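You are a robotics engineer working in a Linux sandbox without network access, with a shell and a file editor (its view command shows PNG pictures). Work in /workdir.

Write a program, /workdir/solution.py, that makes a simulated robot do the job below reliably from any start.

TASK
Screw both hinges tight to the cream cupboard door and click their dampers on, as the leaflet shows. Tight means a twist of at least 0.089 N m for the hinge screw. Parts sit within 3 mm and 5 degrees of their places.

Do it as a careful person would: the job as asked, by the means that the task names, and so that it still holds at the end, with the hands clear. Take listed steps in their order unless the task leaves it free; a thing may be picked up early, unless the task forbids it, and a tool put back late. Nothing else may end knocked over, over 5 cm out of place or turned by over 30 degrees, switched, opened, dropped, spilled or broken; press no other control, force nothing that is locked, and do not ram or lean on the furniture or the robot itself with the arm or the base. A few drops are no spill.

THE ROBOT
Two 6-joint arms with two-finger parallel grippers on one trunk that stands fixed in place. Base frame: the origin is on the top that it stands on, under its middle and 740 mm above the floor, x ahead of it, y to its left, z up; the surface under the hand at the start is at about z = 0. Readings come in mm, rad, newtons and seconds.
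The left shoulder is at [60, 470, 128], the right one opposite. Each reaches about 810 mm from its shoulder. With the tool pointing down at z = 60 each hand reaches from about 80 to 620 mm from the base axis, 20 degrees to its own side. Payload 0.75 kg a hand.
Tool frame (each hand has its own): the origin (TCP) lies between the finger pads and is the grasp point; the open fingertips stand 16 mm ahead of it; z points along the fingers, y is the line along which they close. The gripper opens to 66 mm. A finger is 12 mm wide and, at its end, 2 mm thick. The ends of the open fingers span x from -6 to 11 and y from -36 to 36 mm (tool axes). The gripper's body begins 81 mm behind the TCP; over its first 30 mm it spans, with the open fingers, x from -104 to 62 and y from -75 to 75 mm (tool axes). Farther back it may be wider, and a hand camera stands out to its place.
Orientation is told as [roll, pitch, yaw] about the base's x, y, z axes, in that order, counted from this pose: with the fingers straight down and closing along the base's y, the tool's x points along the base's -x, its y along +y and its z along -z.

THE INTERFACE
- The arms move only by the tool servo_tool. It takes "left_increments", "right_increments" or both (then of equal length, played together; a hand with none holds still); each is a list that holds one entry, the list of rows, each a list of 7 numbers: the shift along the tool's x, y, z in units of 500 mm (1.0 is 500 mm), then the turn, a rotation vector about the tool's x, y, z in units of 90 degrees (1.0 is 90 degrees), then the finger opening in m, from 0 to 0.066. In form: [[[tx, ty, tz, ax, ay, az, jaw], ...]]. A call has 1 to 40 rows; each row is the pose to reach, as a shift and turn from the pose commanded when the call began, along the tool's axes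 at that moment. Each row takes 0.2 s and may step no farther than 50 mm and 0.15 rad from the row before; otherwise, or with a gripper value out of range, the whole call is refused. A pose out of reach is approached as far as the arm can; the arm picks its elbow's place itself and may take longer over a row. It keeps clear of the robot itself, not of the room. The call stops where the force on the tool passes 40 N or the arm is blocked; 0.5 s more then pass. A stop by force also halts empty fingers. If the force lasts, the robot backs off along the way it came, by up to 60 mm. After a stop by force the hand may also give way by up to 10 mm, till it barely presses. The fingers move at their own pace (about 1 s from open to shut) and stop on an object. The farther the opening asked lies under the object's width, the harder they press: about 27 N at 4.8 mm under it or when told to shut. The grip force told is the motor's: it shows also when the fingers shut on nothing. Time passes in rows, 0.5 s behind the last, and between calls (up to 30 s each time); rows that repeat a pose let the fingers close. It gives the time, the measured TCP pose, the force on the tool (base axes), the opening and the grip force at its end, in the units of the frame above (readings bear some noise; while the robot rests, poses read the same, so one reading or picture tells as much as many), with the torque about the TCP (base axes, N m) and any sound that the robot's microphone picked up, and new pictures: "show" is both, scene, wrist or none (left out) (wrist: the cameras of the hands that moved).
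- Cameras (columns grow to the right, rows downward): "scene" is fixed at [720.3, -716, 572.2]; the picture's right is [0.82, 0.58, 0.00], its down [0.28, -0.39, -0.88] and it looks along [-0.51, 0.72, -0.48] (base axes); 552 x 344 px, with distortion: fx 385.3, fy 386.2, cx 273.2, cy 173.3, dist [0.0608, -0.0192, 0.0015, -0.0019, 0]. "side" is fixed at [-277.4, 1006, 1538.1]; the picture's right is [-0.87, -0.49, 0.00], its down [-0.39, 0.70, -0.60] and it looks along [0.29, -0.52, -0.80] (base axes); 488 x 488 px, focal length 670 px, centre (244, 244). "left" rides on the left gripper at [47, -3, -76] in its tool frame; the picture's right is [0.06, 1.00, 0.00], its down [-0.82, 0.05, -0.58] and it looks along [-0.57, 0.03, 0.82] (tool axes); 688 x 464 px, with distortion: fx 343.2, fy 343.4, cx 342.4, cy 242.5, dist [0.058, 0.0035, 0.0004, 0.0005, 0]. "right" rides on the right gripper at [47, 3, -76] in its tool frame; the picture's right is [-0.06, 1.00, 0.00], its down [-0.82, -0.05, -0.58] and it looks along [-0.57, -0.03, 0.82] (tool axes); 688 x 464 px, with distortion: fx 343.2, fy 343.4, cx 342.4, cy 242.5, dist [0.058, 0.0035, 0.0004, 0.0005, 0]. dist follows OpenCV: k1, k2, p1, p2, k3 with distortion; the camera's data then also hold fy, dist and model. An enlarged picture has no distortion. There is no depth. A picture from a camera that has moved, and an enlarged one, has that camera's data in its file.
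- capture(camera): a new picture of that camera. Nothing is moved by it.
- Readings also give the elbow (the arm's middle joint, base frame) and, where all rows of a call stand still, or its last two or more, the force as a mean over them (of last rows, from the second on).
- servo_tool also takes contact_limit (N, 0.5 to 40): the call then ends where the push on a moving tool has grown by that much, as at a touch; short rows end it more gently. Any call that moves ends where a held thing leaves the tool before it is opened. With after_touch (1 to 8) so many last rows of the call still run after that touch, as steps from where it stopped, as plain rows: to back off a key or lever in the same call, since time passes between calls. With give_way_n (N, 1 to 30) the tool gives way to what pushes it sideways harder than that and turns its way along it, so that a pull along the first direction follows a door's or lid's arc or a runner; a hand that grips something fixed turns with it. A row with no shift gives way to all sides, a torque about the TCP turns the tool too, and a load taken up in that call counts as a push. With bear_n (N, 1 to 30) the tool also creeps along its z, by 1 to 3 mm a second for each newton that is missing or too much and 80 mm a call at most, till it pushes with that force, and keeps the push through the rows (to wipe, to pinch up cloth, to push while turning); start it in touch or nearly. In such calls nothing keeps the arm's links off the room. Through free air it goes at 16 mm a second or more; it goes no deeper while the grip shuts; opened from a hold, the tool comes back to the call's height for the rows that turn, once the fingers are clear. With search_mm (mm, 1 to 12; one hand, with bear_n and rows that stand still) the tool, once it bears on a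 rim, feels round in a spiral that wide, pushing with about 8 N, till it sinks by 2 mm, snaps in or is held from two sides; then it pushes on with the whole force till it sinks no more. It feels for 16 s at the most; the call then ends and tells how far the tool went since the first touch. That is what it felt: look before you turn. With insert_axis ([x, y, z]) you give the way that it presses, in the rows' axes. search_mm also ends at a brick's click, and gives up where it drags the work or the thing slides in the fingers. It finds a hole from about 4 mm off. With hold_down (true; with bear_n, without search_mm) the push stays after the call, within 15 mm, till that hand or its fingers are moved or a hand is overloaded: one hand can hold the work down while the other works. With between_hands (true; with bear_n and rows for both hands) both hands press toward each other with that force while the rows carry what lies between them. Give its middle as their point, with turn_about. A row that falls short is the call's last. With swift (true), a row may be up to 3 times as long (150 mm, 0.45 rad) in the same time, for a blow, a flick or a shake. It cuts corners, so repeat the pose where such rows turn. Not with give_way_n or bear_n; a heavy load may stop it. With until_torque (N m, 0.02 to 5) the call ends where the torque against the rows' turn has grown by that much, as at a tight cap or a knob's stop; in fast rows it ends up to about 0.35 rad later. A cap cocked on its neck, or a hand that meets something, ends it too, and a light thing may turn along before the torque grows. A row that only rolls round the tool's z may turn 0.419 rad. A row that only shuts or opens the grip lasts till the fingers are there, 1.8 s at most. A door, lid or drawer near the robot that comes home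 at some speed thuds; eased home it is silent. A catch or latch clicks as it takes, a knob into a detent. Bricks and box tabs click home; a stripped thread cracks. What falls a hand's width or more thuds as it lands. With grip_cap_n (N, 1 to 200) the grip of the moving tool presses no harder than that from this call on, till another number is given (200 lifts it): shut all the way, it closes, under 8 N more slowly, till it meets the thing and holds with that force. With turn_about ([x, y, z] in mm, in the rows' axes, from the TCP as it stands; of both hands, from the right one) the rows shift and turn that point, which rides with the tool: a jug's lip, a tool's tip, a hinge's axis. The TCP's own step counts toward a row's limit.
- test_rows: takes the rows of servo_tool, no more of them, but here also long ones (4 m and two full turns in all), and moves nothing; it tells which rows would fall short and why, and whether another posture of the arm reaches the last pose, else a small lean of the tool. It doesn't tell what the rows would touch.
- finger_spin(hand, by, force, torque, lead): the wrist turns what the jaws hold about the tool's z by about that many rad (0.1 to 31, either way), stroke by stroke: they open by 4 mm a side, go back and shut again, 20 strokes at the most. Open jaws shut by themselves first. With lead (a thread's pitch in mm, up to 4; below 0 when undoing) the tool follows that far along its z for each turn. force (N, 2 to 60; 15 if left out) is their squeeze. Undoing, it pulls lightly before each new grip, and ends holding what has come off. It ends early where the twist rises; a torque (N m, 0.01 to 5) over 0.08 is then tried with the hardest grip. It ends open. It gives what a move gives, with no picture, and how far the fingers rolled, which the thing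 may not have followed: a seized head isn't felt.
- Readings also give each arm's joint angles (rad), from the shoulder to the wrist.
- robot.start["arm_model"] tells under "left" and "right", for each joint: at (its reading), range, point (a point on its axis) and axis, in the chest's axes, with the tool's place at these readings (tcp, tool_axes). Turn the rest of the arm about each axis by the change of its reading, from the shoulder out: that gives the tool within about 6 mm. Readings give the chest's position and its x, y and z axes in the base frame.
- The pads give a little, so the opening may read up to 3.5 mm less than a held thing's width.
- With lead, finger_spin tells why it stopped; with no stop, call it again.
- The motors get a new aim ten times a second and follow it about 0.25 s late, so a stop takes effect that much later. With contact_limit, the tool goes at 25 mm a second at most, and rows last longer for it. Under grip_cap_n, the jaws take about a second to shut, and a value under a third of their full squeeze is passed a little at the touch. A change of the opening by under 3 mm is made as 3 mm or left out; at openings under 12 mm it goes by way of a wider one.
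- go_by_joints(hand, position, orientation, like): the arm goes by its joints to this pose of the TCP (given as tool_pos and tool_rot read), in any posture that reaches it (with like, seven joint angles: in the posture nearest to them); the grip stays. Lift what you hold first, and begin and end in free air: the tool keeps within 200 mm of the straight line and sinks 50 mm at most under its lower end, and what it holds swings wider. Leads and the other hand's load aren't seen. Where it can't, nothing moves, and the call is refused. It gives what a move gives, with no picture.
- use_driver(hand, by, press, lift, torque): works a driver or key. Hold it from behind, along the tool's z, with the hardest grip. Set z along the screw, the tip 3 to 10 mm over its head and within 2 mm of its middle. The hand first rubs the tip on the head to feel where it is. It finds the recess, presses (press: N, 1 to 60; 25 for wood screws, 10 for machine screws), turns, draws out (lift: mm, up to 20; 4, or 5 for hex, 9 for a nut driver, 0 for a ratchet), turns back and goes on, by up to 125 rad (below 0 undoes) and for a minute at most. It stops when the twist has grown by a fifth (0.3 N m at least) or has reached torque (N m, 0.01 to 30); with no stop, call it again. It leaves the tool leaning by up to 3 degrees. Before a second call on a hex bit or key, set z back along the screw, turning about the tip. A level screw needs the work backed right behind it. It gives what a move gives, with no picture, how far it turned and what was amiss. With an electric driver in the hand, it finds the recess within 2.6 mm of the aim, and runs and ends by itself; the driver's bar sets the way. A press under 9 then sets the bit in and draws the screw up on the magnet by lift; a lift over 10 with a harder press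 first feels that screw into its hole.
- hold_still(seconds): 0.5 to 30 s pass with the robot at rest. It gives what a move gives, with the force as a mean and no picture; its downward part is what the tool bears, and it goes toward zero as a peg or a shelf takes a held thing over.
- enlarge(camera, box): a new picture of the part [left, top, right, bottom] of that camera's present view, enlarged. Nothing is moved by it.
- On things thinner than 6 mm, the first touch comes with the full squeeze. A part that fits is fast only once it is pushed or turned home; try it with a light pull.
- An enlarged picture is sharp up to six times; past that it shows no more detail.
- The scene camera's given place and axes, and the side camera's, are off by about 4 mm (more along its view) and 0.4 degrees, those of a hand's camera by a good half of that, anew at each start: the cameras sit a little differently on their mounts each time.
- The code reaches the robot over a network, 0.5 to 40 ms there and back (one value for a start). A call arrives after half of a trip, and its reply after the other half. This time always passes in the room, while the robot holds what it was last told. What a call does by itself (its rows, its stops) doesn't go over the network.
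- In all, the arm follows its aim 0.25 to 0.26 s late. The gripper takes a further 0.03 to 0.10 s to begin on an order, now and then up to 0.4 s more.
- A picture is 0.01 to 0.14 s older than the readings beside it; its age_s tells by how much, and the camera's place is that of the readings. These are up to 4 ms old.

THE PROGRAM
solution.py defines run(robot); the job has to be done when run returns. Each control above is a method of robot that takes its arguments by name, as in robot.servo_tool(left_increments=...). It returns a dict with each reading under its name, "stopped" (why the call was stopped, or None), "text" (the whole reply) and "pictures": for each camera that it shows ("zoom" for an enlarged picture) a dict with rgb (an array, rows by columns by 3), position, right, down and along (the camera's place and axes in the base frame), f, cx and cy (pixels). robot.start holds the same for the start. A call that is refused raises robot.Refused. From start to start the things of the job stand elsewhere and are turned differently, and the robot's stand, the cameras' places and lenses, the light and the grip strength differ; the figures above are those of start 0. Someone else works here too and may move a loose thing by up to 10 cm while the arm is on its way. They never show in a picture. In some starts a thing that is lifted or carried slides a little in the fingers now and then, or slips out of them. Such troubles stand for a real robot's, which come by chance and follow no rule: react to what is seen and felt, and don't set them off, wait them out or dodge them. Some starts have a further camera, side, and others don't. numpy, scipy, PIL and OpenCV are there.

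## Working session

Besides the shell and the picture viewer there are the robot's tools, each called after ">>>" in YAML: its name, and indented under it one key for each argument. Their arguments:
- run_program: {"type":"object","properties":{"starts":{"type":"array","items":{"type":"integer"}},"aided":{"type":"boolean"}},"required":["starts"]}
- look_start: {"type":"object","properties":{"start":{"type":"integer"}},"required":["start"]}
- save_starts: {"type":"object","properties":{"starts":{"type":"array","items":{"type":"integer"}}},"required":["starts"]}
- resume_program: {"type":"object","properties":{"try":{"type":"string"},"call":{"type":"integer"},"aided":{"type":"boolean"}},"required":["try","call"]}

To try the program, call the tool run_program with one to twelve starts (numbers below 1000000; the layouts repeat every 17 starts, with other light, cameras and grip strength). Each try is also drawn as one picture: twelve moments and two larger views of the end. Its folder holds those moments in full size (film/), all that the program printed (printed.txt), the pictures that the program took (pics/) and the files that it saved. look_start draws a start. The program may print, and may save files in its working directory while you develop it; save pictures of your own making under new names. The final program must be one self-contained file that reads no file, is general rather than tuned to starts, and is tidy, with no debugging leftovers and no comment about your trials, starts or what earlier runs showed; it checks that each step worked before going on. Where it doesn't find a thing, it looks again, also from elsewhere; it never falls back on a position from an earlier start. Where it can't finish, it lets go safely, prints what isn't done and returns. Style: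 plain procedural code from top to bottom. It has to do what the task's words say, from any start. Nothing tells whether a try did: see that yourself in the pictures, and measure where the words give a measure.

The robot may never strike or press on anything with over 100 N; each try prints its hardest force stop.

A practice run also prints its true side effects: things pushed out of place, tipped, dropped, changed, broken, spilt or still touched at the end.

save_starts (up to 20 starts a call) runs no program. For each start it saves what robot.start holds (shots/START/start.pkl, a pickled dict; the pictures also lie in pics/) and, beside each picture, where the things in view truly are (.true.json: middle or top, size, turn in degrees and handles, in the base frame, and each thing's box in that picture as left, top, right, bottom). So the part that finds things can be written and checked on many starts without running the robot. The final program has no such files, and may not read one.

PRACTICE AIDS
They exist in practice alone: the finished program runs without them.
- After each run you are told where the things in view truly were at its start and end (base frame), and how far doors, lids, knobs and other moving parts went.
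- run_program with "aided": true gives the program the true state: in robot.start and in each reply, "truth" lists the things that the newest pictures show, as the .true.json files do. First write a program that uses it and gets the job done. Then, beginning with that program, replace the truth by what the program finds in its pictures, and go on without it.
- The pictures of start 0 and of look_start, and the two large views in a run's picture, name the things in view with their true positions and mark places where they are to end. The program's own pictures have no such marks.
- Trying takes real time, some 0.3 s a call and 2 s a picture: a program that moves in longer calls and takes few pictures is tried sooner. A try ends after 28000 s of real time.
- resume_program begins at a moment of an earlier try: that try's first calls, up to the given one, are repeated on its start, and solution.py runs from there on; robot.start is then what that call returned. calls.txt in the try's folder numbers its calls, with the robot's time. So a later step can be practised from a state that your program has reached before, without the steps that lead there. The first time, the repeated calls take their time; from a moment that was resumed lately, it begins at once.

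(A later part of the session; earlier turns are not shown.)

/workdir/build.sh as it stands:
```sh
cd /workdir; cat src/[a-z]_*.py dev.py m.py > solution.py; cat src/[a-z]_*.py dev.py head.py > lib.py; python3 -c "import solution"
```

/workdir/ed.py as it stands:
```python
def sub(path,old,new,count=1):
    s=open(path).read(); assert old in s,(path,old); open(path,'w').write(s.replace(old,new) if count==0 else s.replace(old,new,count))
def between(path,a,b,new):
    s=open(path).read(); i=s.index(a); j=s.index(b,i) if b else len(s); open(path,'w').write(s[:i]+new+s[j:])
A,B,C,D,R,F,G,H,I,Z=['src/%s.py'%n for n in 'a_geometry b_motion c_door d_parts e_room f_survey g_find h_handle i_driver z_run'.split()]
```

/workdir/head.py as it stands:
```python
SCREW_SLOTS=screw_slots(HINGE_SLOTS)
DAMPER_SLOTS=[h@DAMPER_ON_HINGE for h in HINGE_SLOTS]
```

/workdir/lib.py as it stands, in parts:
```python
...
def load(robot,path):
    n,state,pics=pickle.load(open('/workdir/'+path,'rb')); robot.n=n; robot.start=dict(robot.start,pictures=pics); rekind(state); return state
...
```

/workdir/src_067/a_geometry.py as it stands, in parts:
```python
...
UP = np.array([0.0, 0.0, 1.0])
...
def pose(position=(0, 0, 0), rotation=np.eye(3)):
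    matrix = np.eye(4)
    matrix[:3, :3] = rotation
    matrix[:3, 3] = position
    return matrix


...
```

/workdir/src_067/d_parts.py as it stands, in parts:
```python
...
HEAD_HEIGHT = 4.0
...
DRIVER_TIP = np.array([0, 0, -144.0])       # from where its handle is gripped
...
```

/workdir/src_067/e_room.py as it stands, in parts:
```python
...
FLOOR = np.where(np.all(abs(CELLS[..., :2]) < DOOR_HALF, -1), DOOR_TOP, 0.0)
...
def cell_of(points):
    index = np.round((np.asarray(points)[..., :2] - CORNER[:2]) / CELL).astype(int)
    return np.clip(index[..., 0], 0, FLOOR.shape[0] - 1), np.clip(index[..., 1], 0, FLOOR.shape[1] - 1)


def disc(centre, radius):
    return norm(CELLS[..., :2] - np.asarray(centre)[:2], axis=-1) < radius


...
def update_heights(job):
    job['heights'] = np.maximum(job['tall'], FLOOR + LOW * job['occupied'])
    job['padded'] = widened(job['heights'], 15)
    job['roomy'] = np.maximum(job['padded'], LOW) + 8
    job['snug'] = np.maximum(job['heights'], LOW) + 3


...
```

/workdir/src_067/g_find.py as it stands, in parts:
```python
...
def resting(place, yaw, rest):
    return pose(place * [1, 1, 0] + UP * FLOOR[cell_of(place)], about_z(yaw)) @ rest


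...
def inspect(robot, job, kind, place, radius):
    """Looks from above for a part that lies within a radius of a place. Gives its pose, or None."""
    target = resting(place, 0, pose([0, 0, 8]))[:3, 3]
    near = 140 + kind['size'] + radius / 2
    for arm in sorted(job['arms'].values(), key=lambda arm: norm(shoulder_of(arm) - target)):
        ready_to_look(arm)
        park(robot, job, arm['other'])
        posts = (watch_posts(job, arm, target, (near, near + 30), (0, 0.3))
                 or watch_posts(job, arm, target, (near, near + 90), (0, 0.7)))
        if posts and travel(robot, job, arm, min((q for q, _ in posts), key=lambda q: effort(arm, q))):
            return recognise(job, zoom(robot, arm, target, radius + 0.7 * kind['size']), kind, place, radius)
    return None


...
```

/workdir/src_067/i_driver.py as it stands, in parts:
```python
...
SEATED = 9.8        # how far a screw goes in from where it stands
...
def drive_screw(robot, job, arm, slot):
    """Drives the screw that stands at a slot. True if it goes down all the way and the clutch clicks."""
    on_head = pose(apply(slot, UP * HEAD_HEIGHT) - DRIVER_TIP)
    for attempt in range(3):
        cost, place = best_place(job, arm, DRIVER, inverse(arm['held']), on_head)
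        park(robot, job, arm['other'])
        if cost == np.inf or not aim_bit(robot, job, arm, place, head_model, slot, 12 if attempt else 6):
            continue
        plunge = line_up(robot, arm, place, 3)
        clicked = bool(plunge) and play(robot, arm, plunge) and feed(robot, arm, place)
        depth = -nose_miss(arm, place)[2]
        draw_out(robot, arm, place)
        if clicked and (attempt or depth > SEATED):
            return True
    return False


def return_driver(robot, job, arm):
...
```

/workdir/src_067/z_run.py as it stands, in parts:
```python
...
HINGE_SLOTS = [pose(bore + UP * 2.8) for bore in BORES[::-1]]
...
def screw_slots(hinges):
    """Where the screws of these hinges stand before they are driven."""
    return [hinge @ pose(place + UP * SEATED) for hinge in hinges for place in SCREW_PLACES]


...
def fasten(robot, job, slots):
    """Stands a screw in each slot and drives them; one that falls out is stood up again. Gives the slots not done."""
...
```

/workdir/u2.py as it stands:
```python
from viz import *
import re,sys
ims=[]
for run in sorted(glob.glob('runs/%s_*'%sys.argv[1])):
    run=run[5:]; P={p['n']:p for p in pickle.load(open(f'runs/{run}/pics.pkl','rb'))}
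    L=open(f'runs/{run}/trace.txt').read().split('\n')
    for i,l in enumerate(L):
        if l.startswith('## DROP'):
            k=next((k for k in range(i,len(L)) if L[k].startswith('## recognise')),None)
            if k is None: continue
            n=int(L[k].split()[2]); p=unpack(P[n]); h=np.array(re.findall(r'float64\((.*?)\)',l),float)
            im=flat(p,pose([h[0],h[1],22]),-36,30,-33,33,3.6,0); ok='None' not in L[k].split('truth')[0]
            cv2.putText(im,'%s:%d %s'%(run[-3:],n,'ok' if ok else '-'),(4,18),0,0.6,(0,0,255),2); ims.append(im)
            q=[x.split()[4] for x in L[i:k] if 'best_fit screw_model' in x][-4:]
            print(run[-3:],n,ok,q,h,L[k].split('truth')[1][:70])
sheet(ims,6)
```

>>> run_program:
  starts: [509,510,511,516,513,524]
  aided: true

```text
start 509: the program ran to its end; ended at 2527 s after 1036 calls; force stops 0; side effects: none; picture: runs/068_start509/film.png
truly, at the start (base frame, mm): cup hinge middle [238.0, 321.0, 15.0], turned 79.0 degrees; cup hinge middle [419.0, 385.0, 11.0], turned -116.0 degrees; hinge damper middle [505.0, 218.0, 9.0], turned 7.0 degrees; hinge screw middle [166.0, -133.0, 3.0], turned -178.0 degrees; hinge screw middle [145.0, -90.0, 3.0], turned -113.0 degrees; hinge damper middle [127.0, 76.0, 9.0], turned 87.0 degrees; hinge screw middle [285.0, -199.0, 9.0], turned -177.0 degrees; hinge screw middle [227.0, -191.0, 3.0], turned 43.0 degrees; electric cross screwdriver middle [382.0, -319.0, 159.0], turned -81.0 degrees; way bar (green end pushed in: it drives in; red: o middle [377.0, -320.0, 108.0], slid to 5.0 (shut -5.0, open 5.0); cupboard door middle [430.0, -20.0, 9.0], turned -90.0 degrees; electric cross screwdriver shaft middle [383.0, -320.0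, 55.0], turned to 0.0 degrees (shut 0.0, open 360.0); cross screwdriver middle [395.0, -402.0, 101.0], turned -81.0 degrees; tool block middle [389.0, -362.0, 35.0], turned -81.0 degrees; leaflet middle [696.0, -27.0, 133.0], turned -90.0 degrees
truly, at the end (base frame, mm): cup hinge middle [294.0, -120.0, 22.0], turned -91.0 degrees; cup hinge middle [295.0, 80.0, 22.0], turned -90.0 degrees; hinge damper middle [286.0, 80.0, 40.0], turned -90.0 degrees; hinge screw middle [336.0, -96.0, 14.0], turned -49.0 degrees; hinge screw middle [328.0, -95.0, 22.0], turned 135.0 degrees; hinge damper middle [286.0, -120.0, 40.0], turned -90.0 degrees; hinge screw middle [336.0, -144.0, 14.0], turned 27.0 degrees; hinge screw middle [341.0, -130.0, 23.0], turned 160.0 degrees; cross screwdriver middle [395.0, -402.0, 101.0], turned -81.0 degrees; electric cross screwdriver middle [379.0, -320.0, 159.0], turned -73.0 degrees; way bar (green end pushed in: it drives in; red: o middle [376.0, -321.0, 108.0], slid to 5.0 (shut -5.0, open 5.0); electric cross screwdriver shaft middle [382.0, -319.0, 55.0], turned to -4530.2 degrees (shut 0.0, open 360.0); tool block middle [389.0, -361.0, 35.0], turned -81.0 degrees; cupboard door middle [430.0, -20.0, 9.0], turned -90.0 degrees
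truly, parts that move: way bar (green end pushed in: it drives in; red: o slides from -5 (shut) to 5 (open) mm: 5 at the start, 5 to 5 on the way, 5 at the end; electric cross screwdriver shaft turns from 0 (shut) to 360 (open) degrees: 0 at the start, -4530.2 to 0 on the way, -4530.2 at the end
cal@112 hinges@188 drop@227 drop@391 screws@775 driven@860 dampers@1035 Not done: 2 screws to tighten

start 510: the program ran to its end; ended at 2576 s after 1133 calls; force stops 0; side effects: none; picture: runs/068_start510/film.png
truly, at the start (base frame, mm): cup hinge middle [133.0, 316.0, 11.0], turned -147.0 degrees; cup hinge middle [365.0, 456.0, 11.0], turned 85.0 degrees; hinge damper middle [604.0, 325.0, 9.0], turned 45.0 degrees; hinge damper middle [415.0, 317.0, 9.0], turned 52.0 degrees; electric cross screwdriver middle [390.0, -229.0, 159.0], turned -57.0 degrees; way bar (green end pushed in: it drives in; red: o middle [387.0, -231.0, 108.0], slid to 5.0 (shut -5.0, open 5.0); cupboard door middle [430.0, 80.0, 9.0], turned -90.0 degrees; electric cross screwdriver shaft middle [391.0, -229.0, 55.0], turned to 0.0 degrees (shut 0.0, open 360.0); cross screwdriver middle [437.0, -299.0, 101.0], turned -58.0 degrees; tool block middle [414.0, -264.0, 35.0], turned -58.0 degrees; leaflet middle [687.0, 9.0, 133.0], turned -90.0 degrees
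truly, at the end (base frame, mm): cup hinge middle [294.0, -20.0, 22.0], turned -90.0 degrees; cup hinge middle [294.0, 180.0, 22.0], turned -90.0 degrees; hinge damper middle [286.0, 180.0, 40.0], turned -90.0 degrees; hinge screw middle [336.0, 204.0, 14.0], turned -122.0 degrees; hinge damper middle [286.0, -20.0, 40.0], turned -90.0 degrees; cross screwdriver middle [437.0, -299.0, 101.0], turned -58.0 degrees; electric cross screwdriver middle [389.0, -230.0, 159.0], turned -55.0 degrees; way bar (green end pushed in: it drives in; red: o middle [386.0, -232.0, 108.0], slid to 5.0 (shut -5.0, open 5.0); cupboard door middle [430.0, 80.0, 9.0], turned -90.0 degrees; electric cross screwdriver shaft middle [392.0, -229.0, 55.0], turned to -6688.5 degrees (shut 0.0, open 360.0); tool block middle [415.0, -264.0, 35.0], turned -58.0 degrees
truly, parts that move: way bar (green end pushed in: it drives in; red: o slides from -5 (shut) to 5 (open) mm: 5 at the start, 5 to 5 on the way, 5 at the end; electric cross screwdriver shaft turns from 0 (shut) to 360 (open) degrees: 0 at the start, -6688.6 to 0 on the way, -6688.5 at the end
cal@118 hinges@161 drop@201 drop@278 screws@856 driven@969 dampers@1132 Not done: 1 screws to tighten

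start 511: the program ran to its end; ended at 1877 s after 844 calls; force stops 0; side effects: none; picture: runs/068_start511/film.png
truly, at the start (base frame, mm): cup hinge middle [264.0, 358.0, 15.0], turned -117.0 degrees; cup hinge middle [152.0, -45.0, 11.0], turned -5.0 degrees; hinge damper middle [560.0, 271.0, 9.0], turned 54.0 degrees; hinge screw middle [192.0, -305.0, 3.0], turned -22.0 degrees; hinge screw middle [318.0, -244.0, 3.0], turned 6.0 degrees; hinge damper middle [388.0, 436.0, 9.0], turned -35.0 degrees; hinge screw middle [207.0, -244.0, 3.0], turned -126.0 degrees; hinge screw middle [137.0, -145.0, 3.0], turned -65.0 degrees; electric cross screwdriver middle [386.0, -332.0, 159.0], turned -96.0 degrees; cupboard door middle [430.0, -20.0, 9.0], turned -90.0 degrees; way bar (green end pushed in: it drives in; red: o middle [382.0, -332.0, 108.0], slid to 5.0 (shut -5.0, open 5.0); electric cross screwdriver shaft middle [387.0, -333.0, 55.0], turned to 0.0 degrees (shut 0.0, open 360.0); cross screwdriver middle [379.0, -416.0, 101.0], turned -96.0 degrees; tool block middle [383.0, -375.0, 35.0], turned -96.0 degrees; leaflet middle [701.0, -7.0, 133.0], turned -90.0 degrees
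truly, at the end (base frame, mm): cup hinge middle [295.0, -121.0, 22.0], turned -90.0 degrees; cup hinge middle [294.0, 79.0, 22.0], turned -90.0 degrees; hinge damper middle [286.0, 79.0, 40.0], turned -90.0 degrees; hinge screw middle [335.0, 55.0, 14.0], turned -178.0 degrees; hinge screw middle [336.0, -145.0, 14.0], turned 144.0 degrees; hinge damper middle [286.0, -121.0, 40.0], turned -90.0 degrees; hinge screw middle [335.0, 103.0, 14.0], turned -39.0 degrees; cross screwdriver middle [379.0, -416.0, 101.0], turned -96.0 degrees; electric cross screwdriver middle [385.0, -331.0, 159.0], turned -92.0 degrees; way bar (green end pushed in: it drives in; red: o middle [381.0, -332.0, 108.0], slid to 5.0 (shut -5.0, open 5.0); electric cross screwdriver shaft middle [387.0, -333.0, 55.0], turned to -9051.3 degrees (shut 0.0, open 360.0); tool block middle [383.0, -375.0, 35.0], turned -96.0 degrees; cupboard door middle [430.0, -21.0, 9.0], turned -90.0 degrees
truly, parts that move: way bar (green end pushed in: it drives in; red: o slides from -5 (shut) to 5 (open) mm: 5 at the start, 5 to 5 on the way, 5 at the end; electric cross screwdriver shaft turns from 0 (shut) to 360 (open) degrees: 0 at the start, -9051.3 to 0 on the way, -9051.3 at the end
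cal@116 hinges@190 drop@224 drop@329 screws@620 driven@773 dampers@841 Both hinges are screwed tight and both dampers are on.

start 516: the program ran to its end; ended at 1488 s after 649 calls; force stops 0; side effects: none; picture: runs/068_start516/film.png
truly, at the start (base frame, mm): cup hinge middle [524.0, 346.0, 11.0], turned -81.0 degrees; cup hinge middle [234.0, 77.0, 11.0], turned 119.0 degrees; hinge damper middle [221.0, 215.0, 9.0], turned 54.0 degrees; hinge screw middle [215.0, -134.0, 3.0], turned -92.0 degrees; hinge screw middle [284.0, -38.0, 4.0], turned -102.0 degrees; hinge damper middle [490.0, 447.0, 9.0], turned 102.0 degrees; hinge screw middle [89.0, -168.0, 3.0], turned 180.0 degrees; cupboard door middle [430.0, 30.0, 9.0], turned -90.0 degrees; electric cross screwdriver middle [466.0, -263.0, 159.0], turned -100.0 degrees; way bar (green end pushed in: it drives in; red: o middle [462.0, -262.0, 108.0], slid to 5.0 (shut -5.0, open 5.0); cross screwdriver middle [452.0, -346.0, 101.0], turned -100.0 degrees; tool block middle [460.0, -306.0, 35.0], turned -100.0 degrees
truly, at the end (base frame, mm): cup hinge middle [295.0, 129.0, 22.0], turned -91.0 degrees; cup hinge middle [295.0, -70.0, 22.0], turned -90.0 degrees; hinge damper middle [286.0, -70.0, 40.0], turned -90.0 degrees; hinge screw middle [336.0, -95.0, 14.0], turned -173.0 degrees; hinge screw middle [336.0, 153.0, 14.0], turned -27.0 degrees; hinge damper middle [286.0, 130.0, 40.0], turned -90.0 degrees; hinge screw middle [336.0, 105.0, 14.0], turned -170.0 degrees; cross screwdriver middle [452.0, -346.0, 101.0], turned -100.0 degrees; electric cross screwdriver middle [470.0, -263.0, 159.0], turned -100.0 degrees; way bar (green end pushed in: it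 drives in; red: o middle [464.0, -262.0, 109.0], slid to 5.0 (shut -5.0, open 5.0); cupboard door middle [430.0, 29.0, 9.0], turned -90.0 degrees; tool block middle [459.0, -305.0, 35.0], turned -100.0 degrees; electric cross screwdriver shaft middle [467.0, -264.0, 55.0], turned to -8984.9 degrees (shut 0.0, open 360.0)
truly, parts that move: way bar (green end pushed in: it drives in; red: o slides from -5 (shut) to 5 (open) mm: 5 at the start, 5 to 5 on the way, 5 at the end; electric cross screwdriver shaft turns from 0 (shut) to 360 (open) degrees: 0 at the start, -8984.9 to 0 on the way, -8984.9 at the end
cal@120 hinges@180 drop@214 drop@298 screws@444 driven@591 dampers@648 Both hinges are screwed tight and both dampers are on.

start 513: the program ran to its end; ended at 1621 s after 735 calls; force stops 0; side effects: none; picture: runs/068_start513/film.png
truly, at the start (base frame, mm): cup hinge middle [607.0, 213.0, 11.0], turned 86.0 degrees; cup hinge middle [279.0, 274.0, 15.0], turned -81.0 degrees; hinge damper middle [164.0, -66.0, 9.0], turned 170.0 degrees; hinge screw middle [394.0, -545.0, 3.0], turned -73.0 degrees; hinge screw middle [307.0, -385.0, 3.0], turned -79.0 degrees; hinge damper middle [423.0, 265.0, 9.0], turned 70.0 degrees; electric cross screwdriver middle [395.0, -353.0, 159.0], turned -70.0 degrees; cupboard door middle [430.0, -70.0, 9.0], turned -90.0 degrees; way bar (green end pushed in: it drives in; red: o middle [391.0, -355.0, 108.0], slid to 5.0 (shut -5.0, open 5.0); electric cross screwdriver shaft middle [396.0, -353.0, 55.0], turned to 0.0 degrees (shut 0.0, open 360.0); cross screwdriver middle [425.0, -432.0, 101.0], turned -70.0 degrees; tool block middle [411.0, -393.0, 35.0], turned -70.0 degrees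; leaflet middle [703.0, -156.0, 133.0], turned -91.0 degrees
truly, at the end (base frame, mm): cup hinge middle [294.0, 29.0, 22.0], turned -90.0 degrees; cup hinge middle [294.0, -170.0, 22.0], turned -91.0 degrees; hinge damper middle [286.0, -170.0, 40.0], turned -90.0 degrees; hinge screw middle [336.0, -195.0, 14.0], turned -164.0 degrees; hinge screw middle [336.0, -147.0, 14.0], turned -98.0 degrees; hinge damper middle [286.0, 29.0, 40.0], turned -90.0 degrees; hinge screw middle [335.0, 5.0, 14.0], turned -66.0 degrees; electric cross screwdriver middle [395.0, -356.0, 159.0], turned -68.0 degrees; cross screwdriver middle [425.0, -432.0, 101.0], turned -70.0 degrees; way bar (green end pushed in: it drives in; red: o middle [390.0, -357.0, 108.0], slid to 5.0 (shut -5.0, open 5.0); electric cross screwdriver shaft middle [395.0, -354.0, 55.0], turned to -8988.2 degrees (shut 0.0, open 360.0); tool block middle [410.0, -393.0, 35.0], turned -70.0 degrees; cupboard door middle [430.0, -70.0, 9.0], turned -90.0 degrees
truly, parts that move: way bar (green end pushed in: it drives in; red: o slides from -5 (shut) to 5 (open) mm: 5 at the start, 5 to 5 on the way, 5 at the end; electric cross screwdriver shaft turns from 0 (shut) to 360 (open) degrees: 0 at the start, -8988.2 to 0 on the way, -8988.2 at the end
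cal@122 hinges@219 drop@255 drop@349 screws@520 driven@670 dampers@732 Both hinges are screwed tight and both dampers are on.

start 524: the program ran to its end; ended at 2731 s after 1171 calls; force stops 0; side effects: none; picture: runs/068_start524/film.png
truly, at the start (base frame, mm): cup hinge middle [253.0, 414.0, 11.0], turned 107.0 degrees; cup hinge middle [352.0, 266.0, 11.0], turned 166.0 degrees; hinge damper middle [465.0, 296.0, 9.0], turned 96.0 degrees; hinge screw middle [138.0, -99.0, 3.0], turned -109.0 degrees; hinge screw middle [314.0, -313.0, 3.0], turned -125.0 degrees; hinge damper middle [210.0, 102.0, 9.0], turned -85.0 degrees; hinge screw middle [233.0, -42.0, 3.0], turned 83.0 degrees; cupboard door middle [430.0, -70.0, 9.0], turned -90.0 degrees; electric cross screwdriver middle [415.0, -404.0, 159.0], turned -110.0 degrees; leaflet middle [684.0, -159.0, 133.0], turned -87.0 degrees; way bar (green end pushed in: it drives in; red: o middle [410.0, -403.0, 108.0], slid to 5.0 (shut -5.0, open 5.0); electric cross screwdriver shaft middle [415.0, -405.0, 55.0], turned to 0.0 degrees (shut 0.0, open 360.0); tool block middle [401.0, -445.0, 35.0], turned -110.0 degrees
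truly, at the end (base frame, mm): cup hinge middle [295.0, -170.0, 22.0], turned -90.0 degrees; cup hinge middle [295.0, 30.0, 22.0], turned -90.0 degrees; hinge damper middle [286.0, 30.0, 40.0], turned -90.0 degrees; hinge screw middle [349.0, -182.0, 22.0], turned -45.0 degrees; hinge screw middle [351.0, -146.0, 22.0], turned -163.0 degrees; hinge damper middle [287.0, -170.0, 40.0], turned -90.0 degrees; hinge screw middle [336.0, -146.0, 14.0], turned 125.0 degrees; electric cross screwdriver middle [414.0, -404.0, 159.0], turned -113.0 degrees; cross screwdriver middle [388.0, -484.0, 101.0], turned -110.0 degrees; way bar (green end pushed in: it drives in; red: o middle [410.0, -403.0, 108.0], slid to 5.0 (shut -5.0, open 5.0); electric cross screwdriver shaft middle [416.0, -405.0, 55.0], turned to -4556.4 degrees (shut 0.0, open 360.0); tool block middle [402.0, -445.0, 35.0], turned -110.0 degrees; cupboard door middle [430.0, -70.0, 9.0], turned -90.0 degrees
truly, parts that move: way bar (green end pushed in: it drives in; red: o slides from -5 (shut) to 5 (open) mm: 5 at the start, 5 to 5 on the way, 5 at the end; electric cross screwdriver shaft turns from 0 (shut) to 360 (open) degrees: 0 at the start, -4556.4 to 0 on the way, -4556.4 at the end
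cal@123 hinges@211 drop@263 drop@731 screws@919 driven@1004 dampers@1170 Not done: 2 screws to tighten
```

```bash
cd /workdir; python3 u2.py 068 | cut -c1-150; for s in 509 510 511 513 516 524; do echo == $s; grep -A30 "## ENDS" runs/068_start$s/trace.txt | grep " pick \| move_aside \|find_load" | head -4 | cut -c1-110; done
```

```text
509 236 True ['0.40', '0.37', '0.38', '0.38'] [-94. -76.]  [-264 -113    3] t80 [-102  -76   22] t88 [-145 -179    9] t38 [-203 
509 399 False ['0.17', '0.16', '0.34', '0.49'] [ -94. -124.]  [-94 -76  25] t0 [-102  -75   22] t88 [-145 -179    9] t38 [ -93 -119
510 210 True ['0.36', '0.46'] [-94. -76.]  [-91 -65  22] t88
510 286 False ['0.48', '0.17', '0.15', '0.51'] [ -94. -124.]  [-94 -76  25] t0 [ -98 -127   24] t39
511 232 True ['0.31', '0.44'] [-94. -76.]  [-238 -285    3] t80 [-112 -224    3] t80 [-223 -224    3] t80 [-88 -
511 338 True ['0.42'] [ -94. -124.]  [-238 -285    3] t80 [-102 -124   22] t88 [-223 -224    3] t80 [-95 -
513 264 True ['0.55'] [-94. -76.]  [ -36 -475    3] t80 [-86 -76  22] t88 [-184   13    3] t80
513 358 True ['0.55'] [ -94. -124.]  [ -99 -117   23] t79 [-95 -76  25] t0 [-184   13    3] t80
516 222 True ['0.34', '0.47'] [-94. -76.]  [-215 -164    3] t80 [-146  -68    4] t80 [-100  -65   22] t88 [-341 
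516 306 True ['0.43'] [ -94. -124.]  [ -88 -124   22] t88 [-146  -68    4] t80 [-94 -77  25] t0 [-341 -198
524 272 False ['0.17', '0.25', '0.39', '0.48'] [-94. -76.]  [-292  -29    3] t80 [-93 -71  30] t1 [-197   28    3] t80 [-216  -24
524 740 False ['0.10', '0.36', '0.27', '0.33'] [ -94. -124.]  [ -91 -119   30] t0 [-79 -77  22] t75 [-94 -76  25] t0 [-216  -24    
== 509
195   play in pick nose [-280.8   -77.01    3.37] tips [-285.42  -68.55    3.03] F (-2.00 -1.40 15.40) 
199-199 find_load r True held [-0.27 -5.57 14.54] p-27 skew-56 w 18.20 at [-285.78  -64.17   33.63]
192-199 pick r screw True [-288.27  -64.4     4.94] w 18.20
202-202 find_load r True held [-0.72 -5.55 15.22] p-24 skew-56 w 18.20 at [-237.81  -45.58   28.65]
== 510
171   play in pick nose [-169.75  -28.26    3.42] tips [-171.41  -37.54    2.14] F (2.50 5.40 9.50) 
175-175 find_load r True held [-0.62  5.61 14.06] p-7 skew56 w 18.00 at [-172.17  -40.61   31.94]
168-175 pick r screw True [-171.48  -42.59    4.8 ] w 18.00
177-177 find_load r True held [-0.48  5.45 13.74] p6 skew57 w 18.00 at [-252.8   -50.84   28.5 ]
== 511
200   play in pick nose [-283.43 -124.92    2.95] tips [-292.81 -123.94    1.69] F (-1.50 0.40 10.00) 
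204-204 find_load r True held [ 0.41  5.03 13.32] p-5 skew57 w 18.20 at [-293.32 -125.64   30.9 ]
196-204 pick r screw True [-298.14 -123.78    5.28] w 18.20
206-206 find_load r True held [ 0.04  5.23 13.98] p-9 skew56 w 18.20 at [-357.53 -150.64   30.13]
== 513
320   play in pick nose [ -26.13 -478.02    2.34] tips [ -35.13 -475.46    1.06] F (0.60 -1.10 11.40) 
324-324 find_load r True held [-0.5  -5.36 13.86] p-19 skew-56 w 18.20 at [ -39.04 -475.97   30.69]
318-324 pick r screw True [ -41.07 -474.05    4.65] w 18.20
327-327 find_load r True held [-0.38 -5.14 13.35] p-17 skew-56 w 18.20 at [-174.23 -495.92   29.54]
== 516
188   play in pick nose [-261.71  -70.81    2.72] tips [-252.32  -68.56    2.31] F (-0.80 2.60 7.40) 
192-192 find_load r True held [-0.49 -5.12 13.45] p-13 skew-57 w 18.30 at [-250.59  -65.62   32.38]
186-192 pick r screw True [-248.19  -65.8     5.06] w 18.30
195-195 find_load r True held [-0.98 -5.3  14.65] p-15 skew-57 w 18.30 at [-255.53 -141.2    29.65]
== 524
218   play in pick nose [-124.65 -241.87    2.9 ] tips [-116.01 -243.73    3.26] F (-1.80 1.70 18.60) 
215-224 pick r screw False [-111.   -242.4     3.01] w 28.10
213-226 move_aside <[-116.6 -242.2    4.5] z[ 0.98 -0.02  0.21]>
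234   play in pick nose [-129.38 -243.2     3.47] tips [-112.14 -242.31    2.95] F (-2.20 -1.80 15.40) 
```

View /workdir/v/a.png

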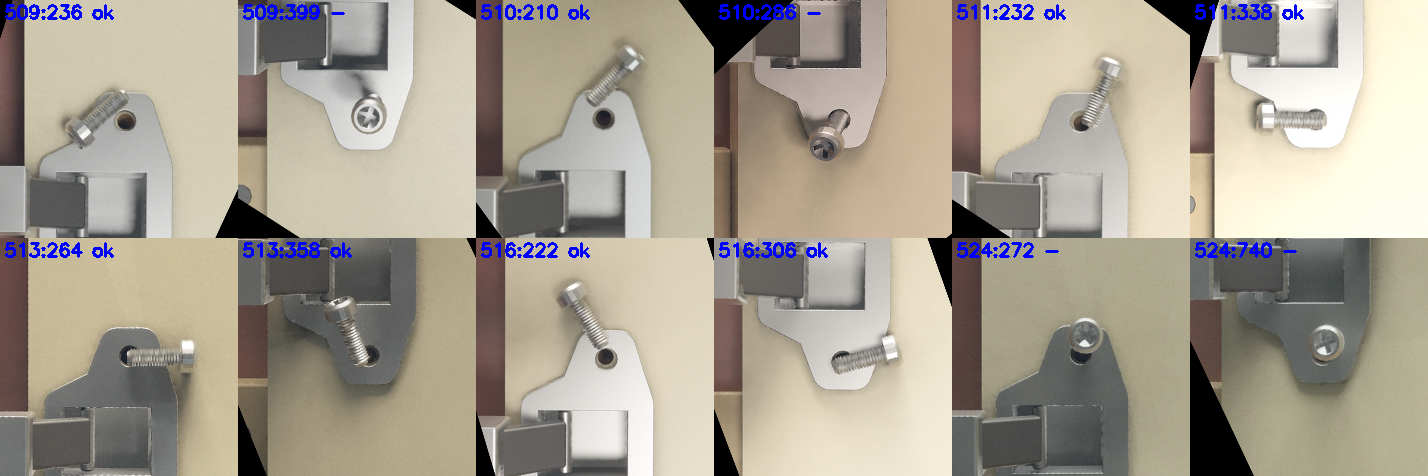

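```bash
cd /workdir; for s in 509 524 510; do echo == $s; awk '/## DROP/{f=1} f' runs/068_start$s/trace.txt | grep "## recog\|## DROP\| pick \|choose_way\|start_screw\|move_aside\|install\|## driven\|survey_again" | sed 's/truth.*//; s/## //; s/np.float64//g' | awk '{ $1=""; print }' | cut -c1-75 | uniq -c | awk '{printf "%s;", $0}' | tr -s ' ' | sed 's/ 1 / /g' | cut -c1-3000; echo; done
```

```text
== 509
 227 ((-94.0), (-76.0)) [-3.69 3.2 0. ]; start_screw r False [-94.5 -76. 30.6]; 236 [-94.42 -70.94] -> [-104.5 -74.28 23. ]; choose_way r None; choose_way None None; move_aside None; 240 [-264. -108.] -> [-264.77 -112.06 3.31]; choose_way l 0; play in pick nose [-269.76 -120.21 2.44] tips [-261.89 -106.83 2.83] F (0.; pick l screw True [-261.8 -107.85 5.46] w 8.00; start_screw l True [-94.5 -76. 30.6]; 369 [-207. -171.] -> [-203.2 -169.5 3.1]; choose_way r 0; play in pick nose [-195.17 -171.85 0.59] tips [-210.03 -167.78 1.97] F (-1; pick r screw True [-209.39 -168.9 4.21] w 8.00; 391 ((-94.0), (-124.0)) [1.05 1.34 0. ]; start_screw r False [ -94.5 -124. 30.6]; 399 [ -92.79 -119.1 ] -> None; survey_again; 409 [-150. -180.] -> [-145.49 -178.74 8.69]; choose_way r 0; play in pick nose [-148.58 -182.71 -0.82] tips [-140.68 -175.17 10.13] F (; pick r screw True [-142.94 -175.85 12.79] w 8.00; start_screw r False [ -94.5 -124. 30.6]; choose_way r 0; play in pick nose [-229.18 -226.92 1.16] tips [-243.92 -222.31 1.9 ] F (-3; pick r screw True [-242.98 -223.94 5.21] w 8.00; start_screw r False [ -94.5 -124. 30.6]; choose_way None None; play in pick nose [-255.73 -129.59 -0.35] tips [-254.21 -129.94 15.06] F (; pick r screw True [-256.59 -128.93 16.35] w 8.00; move_aside <[-288. -168. 15.3] z[-0.05 0.03 1. ]>; choose_way r 0; 635 [-287.71 -168.16] -> [-278.35 -160.02 2.41];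 choose_way r 0; play in pick nose [-284.28 -167.95 1.62] tips [-274.75 -155.79 2.23] F (0.; pick r screw True [-275.72 -155.9 5.09] w 8.00; start_screw r True [ -94.5 -124. 30.6]; 679 [-171. 252.] -> None; 681 [168. 210.] -> None; 685 [ 168. -219.] -> None; survey_again; 709 [-390. -576.] -> None; 716 [ 171. -222.] -> None; 718 [ 183. -231.] -> None; 720 [ 213. -228.] -> None; 722 [ 228. -228.] -> None; 724 [ 243. -228.] -> None; 727 [ -36. -222.] -> None; survey_again; 754 [-204. -87.] -> None; 758 [237. 213.] -> None; 761 [ 168. -219.] -> None; 764 [198. 213.] -> None; 767 [ -99. -339.] -> None; 770 [213. 213.] -> None; 772 [-94.5 124. ] -> None; 774 [-94.5 76. ] -> None; install screw left 2 t 1836.10; 860; 864 [-204. -87.] -> None; 867 [237. 213.] -> None; 870 [ 168. -219.] -> None; 873 [198. 213.] -> None; 876 [ -99. -339.] -> None; 879 [213. 213.] -> None; survey_again; 907 [ -84. -219.] -> None; 910 [234. 213.] -> None; 912 [198. 213.] -> None; 914 [213. 213.] -> None; 917 [ -87. -204.] -> None; 919 [ -99. -249.] -> None; 921 [ -63. -210.] -> None; survey_again; 948 [-168. 75.] -> None; 951 [ 171. -222.] -> None; 954 [-156. 66.] -> None; 957 [ -45. -219.] -> None; 960 [-204. 84.] -> None; 962 [-174. 249.] -> None; 965 [126. 96.] -> None; 968 [138. 105.] -> None; 970 [-94.5 124. ] -> None; 972 [-94.5 76. ] -> None; install screw left 2 t 2390.70; choose_way r 0; play in pick nose [-297.43 96.25 -1.45] tips [-297.34 96.24 3.55] F (0.60 ; pick r damper True [-297.04 95.93 0.41] w 22.50; choose_way l 0; play in pick nose [ 75.77 230.63 -2.53] tips [ 75.85 230.65 2.47] F (2.00 ; pic

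== 524
 263 ((-94.0), (-76.0)) [1.78 1.25 0. ]; start_screw r False [-94.5 -76. 30.6]; 272 [-93.84 -72.06] -> None; survey_again; 282 [-201. 27.] -> [-197.04 27.86 4.2 ]; choose_way r 0; play in pick nose [-188.76 32.43 1.97] tips [-202.71 25.75 2.33] F (-2.10 ; pick r screw True [-202.51 25.65 5.35] w 7.80; start_screw r False [-94.5 -76. 30.6]; choose_way r 0; play in pick nose [-181.73 -155.61 2.99] tips [-195.97 -161.62 3.31] F (-7; pick r screw True [-196.14 -161.6 4.49] w 7.80; start_screw r False [-94.5 -76. 30.6]; choose_way r 0; play in pick nose [-258.23 -135.38 0.55] tips [-259.36 -120.03 2.1 ] F (-1; pick r screw True [-259.01 -120.6 4.93] w 7.80; start_screw r False [-94.5 -76. 30.6]; choose_way r 0; play in pick nose [-152.54 9.45 2.15] tips [-166.84 3.56 2.53] F (-1.60 0.; pick r screw True [-166.14 3.91 4.71] w 7.80; start_screw r False [-94.5 -76. 30.6]; choose_way r 0; play in pick nose [-244.6 -238.73 1.67] tips [-245.82 -223.39 3.21] F (-0.; pick r screw True [-245.89 -223.92 4.05] w 7.80; start_screw r True [-94.5 -76. 30.6]; 700 [-294. -30.] -> [-292.4 -29.12 2.8 ]; choose_way r None; play in pick nose [-285.74 -35.71 0.48] tips [-297.06 -21.3 2.26] F (-0.90; pick r screw True [-295.55 -24.71 3.46] w 7.80; choose_way r 0; play in pick nose [-297.16 -96.65 3.85] tips [-310.78 -103.97 4.1 ] F (-4.; pick r screw True [-310.27 -104.27 4.6 ] w 7.80; 731 ((-94.0), (-124.0)) [4.38 3.61 0. ]; start_screw r False [ -94.5 -124. 30.6]; 740 [ -89.19 -117.25] -> None; survey_again; 746 [-219. -27.] -> [-215.63 -23.82 3.44]; choose_way r 0; play in pick nose [-210.19 -15.67 2.02] tips [-220.3 -27.54 2.15] F (-1.20; pick r screw True [-218.77 -28.52 4.9 ] w 7.80; start_screw r True [ -94.5 -124. 30.6]; 805 [-216. 417.] -> None; 808 [ 36. -537.] -> None; 810 [ -9.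 -528.] -> None; 812 [ 6. -525.] -> None; 814 [ -30. -537.] -> None; 817 [-384. 150.] -> None; 820 [-141. -198.] -> None; 822 [ 45. -525.] -> None; survey_again; 850 [ 36. 330.] -> None; 853 [-174. 60.] -> None; 855 [ 63. -519.] -> None; 857 [ 21. -513.] -> None; 859 [ 102. -516.] -> None; 862 [-171. 237.] -> None; 865 [129. -60.] -> None; 868 [ 45. -510.] -> None; survey_again; 893 [-171. 237.] -> None; 896 [ 120. -537.] -> None; 898 [ 96. -540.] -> None; 901 [ 33. 327.] -> None; 904 [ 75. -534.] -> None; 907 [ 48. 330.] -> None; 910 [ -75. -189.] -> None; 913 [-129. 630.] -> None; 915 [-94.5 124. ] -> None; 917 [-94.5 76. ] -> None; install screw left 2 t 2085.50; 1004; 1006 [-171. 237.] -> None; 1009 [ 120. -537.] -> None; 1011 [ 96. -540.] -> None; 1014 [ 33. 327.] -> None; 1017 [ 75. -534.] -> None; 1020 [ 48. 330.] -> None; 1023 [ -75. -189.] -> None; 1026 [-129. 630.] -> None; survey_again; 1054 [ 6. -483.] -> None; 1057 [-171. 237.] -> None; 1059 [ 45. 330.] -> None; 1062 [-168. -75.] -> None; 1064 [ -27. -528.] -> None; 1066 [-186. 60.] -> None; 1068 [ 3. -513.] -> None; 1071 [ 30. 330.] -> None; survey_again; 1095 [-171. 240.] -> None; 1097 [ 42. 330.] -> None; 1100 [-363. -540.

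== 510
 201 ((-94.0), (-76.0)) [-4.02 3.97 0. ]; start_screw l False [-94.5 -76. 30.6]; 210 [-99.23 -71.44] -> [-91.75 -64.68 22.75]; choose_way l 0; play in pick nose [-97.64 -71.71 22.06] tips [-86.75 -60.72 20.14] F (1.30; pick l screw True [-87.58 -60.5 23.29] w 7.80; start_screw l True [-94.5 -76. 30.6]; 262 [-306. -201.] -> [-304.01 -202.25 3.19]; 2 choose_way r 0; play in pick nose [-312.15 -200.62 4.35] tips [-297.22 -205.09 4.87] F (0.; pick r screw True [-298.51 -203.69 5.2 ] w 7.80; 278 ((-94.0), (-124.0)) [-0.7 -1.05 0. ]; start_screw r False [ -94.5 -124. 30.6]; 286 [ -96.07 -125.74] -> None; survey_again; 296 [-300. -315.] -> [-298.62 -313.15 3.49]; choose_way r None; play in pick nose [-295.18 -305.32 1.23] tips [-302.71 -321.42 0.62] F (-1; pick r screw True [-300.96 -318.05 4.67] w 7.80; choose_way r 0; play in pick nose [-260.15 -386.67 2.13] tips [-266.41 -372.54 2.74] F (-2; pick r screw True [-266.47 -373.82 4.71] w 7.80; start_screw r False [ -94.5 -124. 30.6]; choose_way l 0; play in pick nose [-240.19 -139.11 0.71] tips [-248.26 -125.85 2.14] F (1.; pick l screw True [-246.97 -126.15 4.21] w 7.80; start_screw l False [ -94.5 -124. 30.6]; choose_way l 0; play in pick nose [-230.26 -97.4 1.59] tips [-241.81 -87.2 2.92] F (-1.80 ; pick l screw True [-240.36 -87.02 4.69] w 7.80; start_screw l False [ -94.5 -124. 30.6]; choose_way l 0; play in pick nose [-309.12 61.82 4.04] tips [-295.41 54.66 4.32] F (2.10 0; pick l screw True [-295.66 55.04 4.74] w 7.80; start_screw l True [ -94.5 -124. 30.6]; 706 [-255. -432.] -> [-253.74 -431.9 3.59]; choose_way r None; play in pick nose [-239.58 -431.13 0.61] tips [-257.55 -427.75 1.29] F (2.; pick r screw True [-255.59 -429.93 4.36] w 8.10; choose_way l 0; play in pick nose [-218.03 1.33 4.32] tips [-202.52 0.8 4.52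] F (3.80 -0.9; pick l screw True [-203.98 0.79 4.7 ] w 7.80; start_screw l True [-94.5 124. 30.6]; 761 [-171. 240.] -> None; 763 [-180. -69.] -> None; 765 [-195. -69.] -> None; 768 [-168. -78.] -> None; 770 [ 162. -288.] -> None; survey_again; 793 [-171. 228.] -> None; 795 [-168. 243.] -> None; 798 [-402. -420.] -> None; 800 [-387. -420.] -> None; 802 [-402. -405.] -> None; 805 [-189. 60.] -> None; 807 [-204. 87.] -> None; 810 [ 246. -291.] -> None; survey_again; 835 [-171. 231.] -> None; 837 [-168. 246.] -> None; 840 [ 111. -570.] -> None; 843 [-357. 534.] -> None; 845 [-369. 525.] -> None; 847 [-327. 519.] -> None; 849 [-381. 261.] -> None; 852 [ 120. -582.] -> None; 855 [-94.5 76. ] -> None; install screw left t 1908.40; 969; 971 [-171. 231.] -> None; 973 [-168. 246.] -> None; 976 [ 111. -570.] -> None; 979 [-357. 534.] -> None; 981 [-369. 525.] -> None; 983 [-327. 519.] -> None; 985 [-381. 261.] -> None; 988 [ 120. -582.] -> None; survey_again; 1017 [-171. 237.] -> None; 1020 [ -33. -519.] -> None; 1023 [-393. 528.] -> None; 1025 [-174. 222.] -> None; 1027 [-171. 252.] -> None; 1030 [ -33. -534.] -> None; 1033 [-384. 516.] -> None; 1035 [-372. -66.] -> None; survey_again; 1059 [-
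```

```bash
cd /workdir; python3 - <<'E'
from ed import *
sub(G,"    target = resting(place, 0, pose([0, 0, 8]))[:3, 3]\n","    target = place * [1, 1, 0] + UP * np.maximum(FLOOR + 8, job['tall'])[cell_of(place)]\n")
sub(I,'''        if clicked and (attempt or depth > SEATED):
            return True
''','''        if clicked and (attempt or depth > SEATED):
            job['tall'][disc(slot[:3, 3], 11)] = on_head[2, 3] + DRIVER_TIP[2] - SEATED
            update_heights(job)
            return True
''')
sub(I,"on_head[2, 3] + DRIVER_TIP[2] - SEATED","slot[2, 3] + HEAD_HEIGHT - SEATED")
E
cat > m.py <<'E'
def main(robot):
    job=load(robot,'runs/068_start524/driven.pkl'); S=screw_slots(HINGE_SLOTS)
    for s in S:
        if s[1,3]<0: job['tall'][disc(s[:3,3],11)]=s[2,3]+HEAD_HEIGHT-SEATED
    update_heights(job); job['tried'][:]=True
    globals()['hint']=lambda j,k:None
    sa=globals()['survey_again']; globals()['survey_again']=lambda r,j,w:None if w is j['bench'] else sa(r,j,w)
    print('left',len(fasten(robot,job,[s for s in S if s[1,3]>0])))
E
sh build.sh
```

```text
(no output)
```

>>> resume_program:
  try: "068_start524"
  call: 1004
  aided: true

```text
start 524: the program ran to its end; ended at 2726 s after 199 calls; force stops 0; side effects: none; picture: runs/069_start524/film.png
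truly, at the start (base frame, mm): cup hinge middle [253.0, 414.0, 11.0], turned 107.0 degrees; cup hinge middle [352.0, 266.0, 11.0], turned 166.0 degrees; hinge damper middle [465.0, 296.0, 9.0], turned 96.0 degrees; hinge screw middle [138.0, -99.0, 3.0], turned -109.0 degrees; hinge screw middle [314.0, -313.0, 3.0], turned -125.0 degrees; hinge damper middle [210.0, 102.0, 9.0], turned -85.0 degrees; hinge screw middle [233.0, -42.0, 3.0], turned 83.0 degrees; cupboard door middle [430.0, -70.0, 9.0], turned -90.0 degrees; electric cross screwdriver middle [415.0, -404.0, 159.0], turned -110.0 degrees; leaflet middle [684.0, -159.0, 133.0], turned -87.0 degrees; way bar (green end pushed in: it drives in; red: o middle [410.0, -403.0, 108.0], slid to 5.0 (shut -5.0, open 5.0); electric cross screwdriver shaft middle [415.0, -405.0, 55.0], turned to 0.0 degrees (shut 0.0, open 360.0); tool block middle [401.0, -445.0, 35.0], turned -110.0 degrees
truly, at the end (base frame, mm): cup hinge middle [295.0, -170.0, 22.0], turned -90.0 degrees; cup hinge middle [294.0, 30.0, 22.0], turned -90.0 degrees; hinge damper middle [465.0, 296.0, 9.0], turned 96.0 degrees; hinge screw middle [336.0, 6.0, 14.0], turned 59.0 degrees; hinge screw middle [336.0, 54.0, 14.0], turned 103.0 degrees; hinge damper middle [210.0, 102.0, 9.0], turned -85.0 degrees; hinge screw middle [336.0, -146.0, 14.0], turned 125.0 degrees; cupboard door middle [430.0, -70.0, 9.0], turned -90.0 degrees; electric cross screwdriver middle [414.0, -406.0, 159.0], turned -115.0 degrees; cross screwdriver middle [388.0, -484.0, 101.0], turned -110.0 degrees; leaflet middle [684.0, -159.0, 133.0], turned -87.0 degrees; way bar (green end pushed in: it drives in; red: o middle [411.0, -404.0, 108.0], slid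 to 5.0 (shut -5.0, open 5.0); electric cross screwdriver shaft middle [417.0, -405.0, 55.0], turned to -9098.2 degrees (shut 0.0, open 360.0); tool block middle [402.0, -445.0, 35.0], turned -110.0 degrees
truly, parts that move: way bar (green end pushed in: it drives in; red: o slides from -5 (shut) to 5 (open) mm: 5 at the start, 5 to 5 on the way, 5 at the end; electric cross screwdriver shaft turns from 0 (shut) to 360 (open) degrees: 0 at the start, -9098.2 to 0 on the way, -9098.2 at the end
screws@1119 driven@1203 left 0
```

```bash
cd /workdir; diff -rq src src_067; cp -r src src_069; cp m_full.py m.py; sh build.sh; python3 lint.py 120 v | tail -3; sed -n '/^def drive_screw(/,/^def return_driver/p' src/i_driver.py; cat t6.py | head -40
```

```text
Files src/g_find.py and src_067/g_find.py differ
Files src/i_driver.py and src_067/i_driver.py differ
unused in screw_hole_model {'_eye'}
unused in block_hole_model {'_eye'}
long 0
def drive_screw(robot, job, arm, slot):
    """Drives the screw that stands at a slot. True if it goes down all the way and the clutch clicks."""
    on_head = pose(apply(slot, UP * HEAD_HEIGHT) - DRIVER_TIP)
    for attempt in range(3):
        cost, place = best_place(job, arm, DRIVER, inverse(arm['held']), on_head)
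        park(robot, job, arm['other'])
        if cost == np.inf or not aim_bit(robot, job, arm, place, head_model, slot, 12 if attempt else 6):
            continue
        plunge = line_up(robot, arm, place, 3)
        clicked = bool(plunge) and play(robot, arm, plunge) and feed(robot, arm, place)
        depth = -nose_miss(arm, place)[2]
        draw_out(robot, arm, place)
        if clicked and (attempt or depth > SEATED):
            job['tall'][disc(slot[:3, 3], 11)] = slot[2, 3] + HEAD_HEIGHT - SEATED
            update_heights(job)
            return True
    return False


def return_driver(robot, job, arm):
import pickle,sys,re,glob,numpy as np
for run in sorted(glob.glob('runs/%s_*'%sys.argv[1])):
    L=pickle.load(open(run+'/log.pkl','rb')); T=open(run+'/trace.txt').read()
    last={}
    for n,nm,k,r in L:
        for t in r.get('truth') or []:
            if t['name']=='hinge screw' and t['centre'][2]<16 and abs(t['centre'][0]-336)<4 and t['centre'][2]>12: last[round(t['centre'][1]/8)]=t['centre']
    heard=[str(r['heard']) for n,nm,k,r in L if r.get('heard')]
    ys=sorted(c[1] for c in last.values()); ys=[y for i,y in enumerate(ys) if i==0 or y-ys[i-1]>10]
    c=lambda p:len(re.findall(p,T))
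    print(run[5:],'seated',len(ys),'click',sum('click' in h for h in heard),'snap',sum('snap' in h for h in heard),'thud',sum('thud' in h for h in heard),
      '| pickF',c(r'pick \w \w+ False'),'startF',c(r'start_screw \w False'),'hingeF',c(r'fit_hinge \w False'),'dampF',c(r'click_damper_on \w False'),'driveF',c('drive_screw False'),'bitF',c('locate_bit False'),'travF',c('FAILED'),'STOP',c('STOP'),'lay',c('lay_down'),'layNone',c('lay_down None'),'surv',c('survey_again')-1)
```

```bash
cd /workdir && ls && wc -l src/*.py && ls runs | tail -5 && head -c 600 solution.py
```

```text
H.pkl
H2.pkl
an.py
an2.py
an3.py
bitR.pkl
biterr.py
bitpics.pkl
build.sh
cards.py
dev.py
doorpics.pkl
e1.py
e2.py
e3.py
e4.py
e5.py
ed.py
final_v1.py
final_v2.py
fits.pkl
gb.pkl
head.py
lib.py
lib0.py
lib1.py
lint.py
lst.py
m.py
m_drop.py
m_full.py
mont.py
pc.py
pics
plot.py
probe2.pkl
probe3.pkl
runs
screwpics.pkl
shots
show.py
solution.py
src
src_058
src_063
src_065
src_067
src_069
src_old1
src_old2
src_old3
src_old4
src_old5
src_old6
src_old7
src_old8
standrows.pkl
start0
t.py
t1.py
t10.py
t2.py
t3.py
t4.py
t5.py
t6.py
t7.py
t8.py
t9.py
tr.sh
u1.py
u2.py
u3.py
u4.py
u5.py
u6.py
u7.py
u8.py
v
vis1.py
viz.py
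   180 src/a_geometry.py
   184 src/b_motion.py
   263 src/c_door.py
   299 src/d_parts.py
   210 src/e_room.py
   230 src/f_survey.py
   205 src/g_find.py
   466 src/h_handle.py
   228 src/i_driver.py
    68 src/z_run.py
  2333 total
068_start511
068_start513
068_start516
068_start524
069_start524
"""Fits two cup hinges to the cupboard door, screws them tight and clicks their dampers on.

Lengths are in mm and angles in rad. Poses are 4 x 4 matrices in the work frame: its origin
lies on the table under the middle of the door, x points away from the robot and z up.
"""
import itertools

import cv2
import numpy as np
from scipy import ndimage
from scipy.optimize import least_squares
from scipy.spatial.distance import cdist
from scipy.spatial.transform import Rotation

# ---------------------------------------------------------------- geometry

UP = np.array([0.0, 0.0, 1.0])
DOWN = np.diag
```

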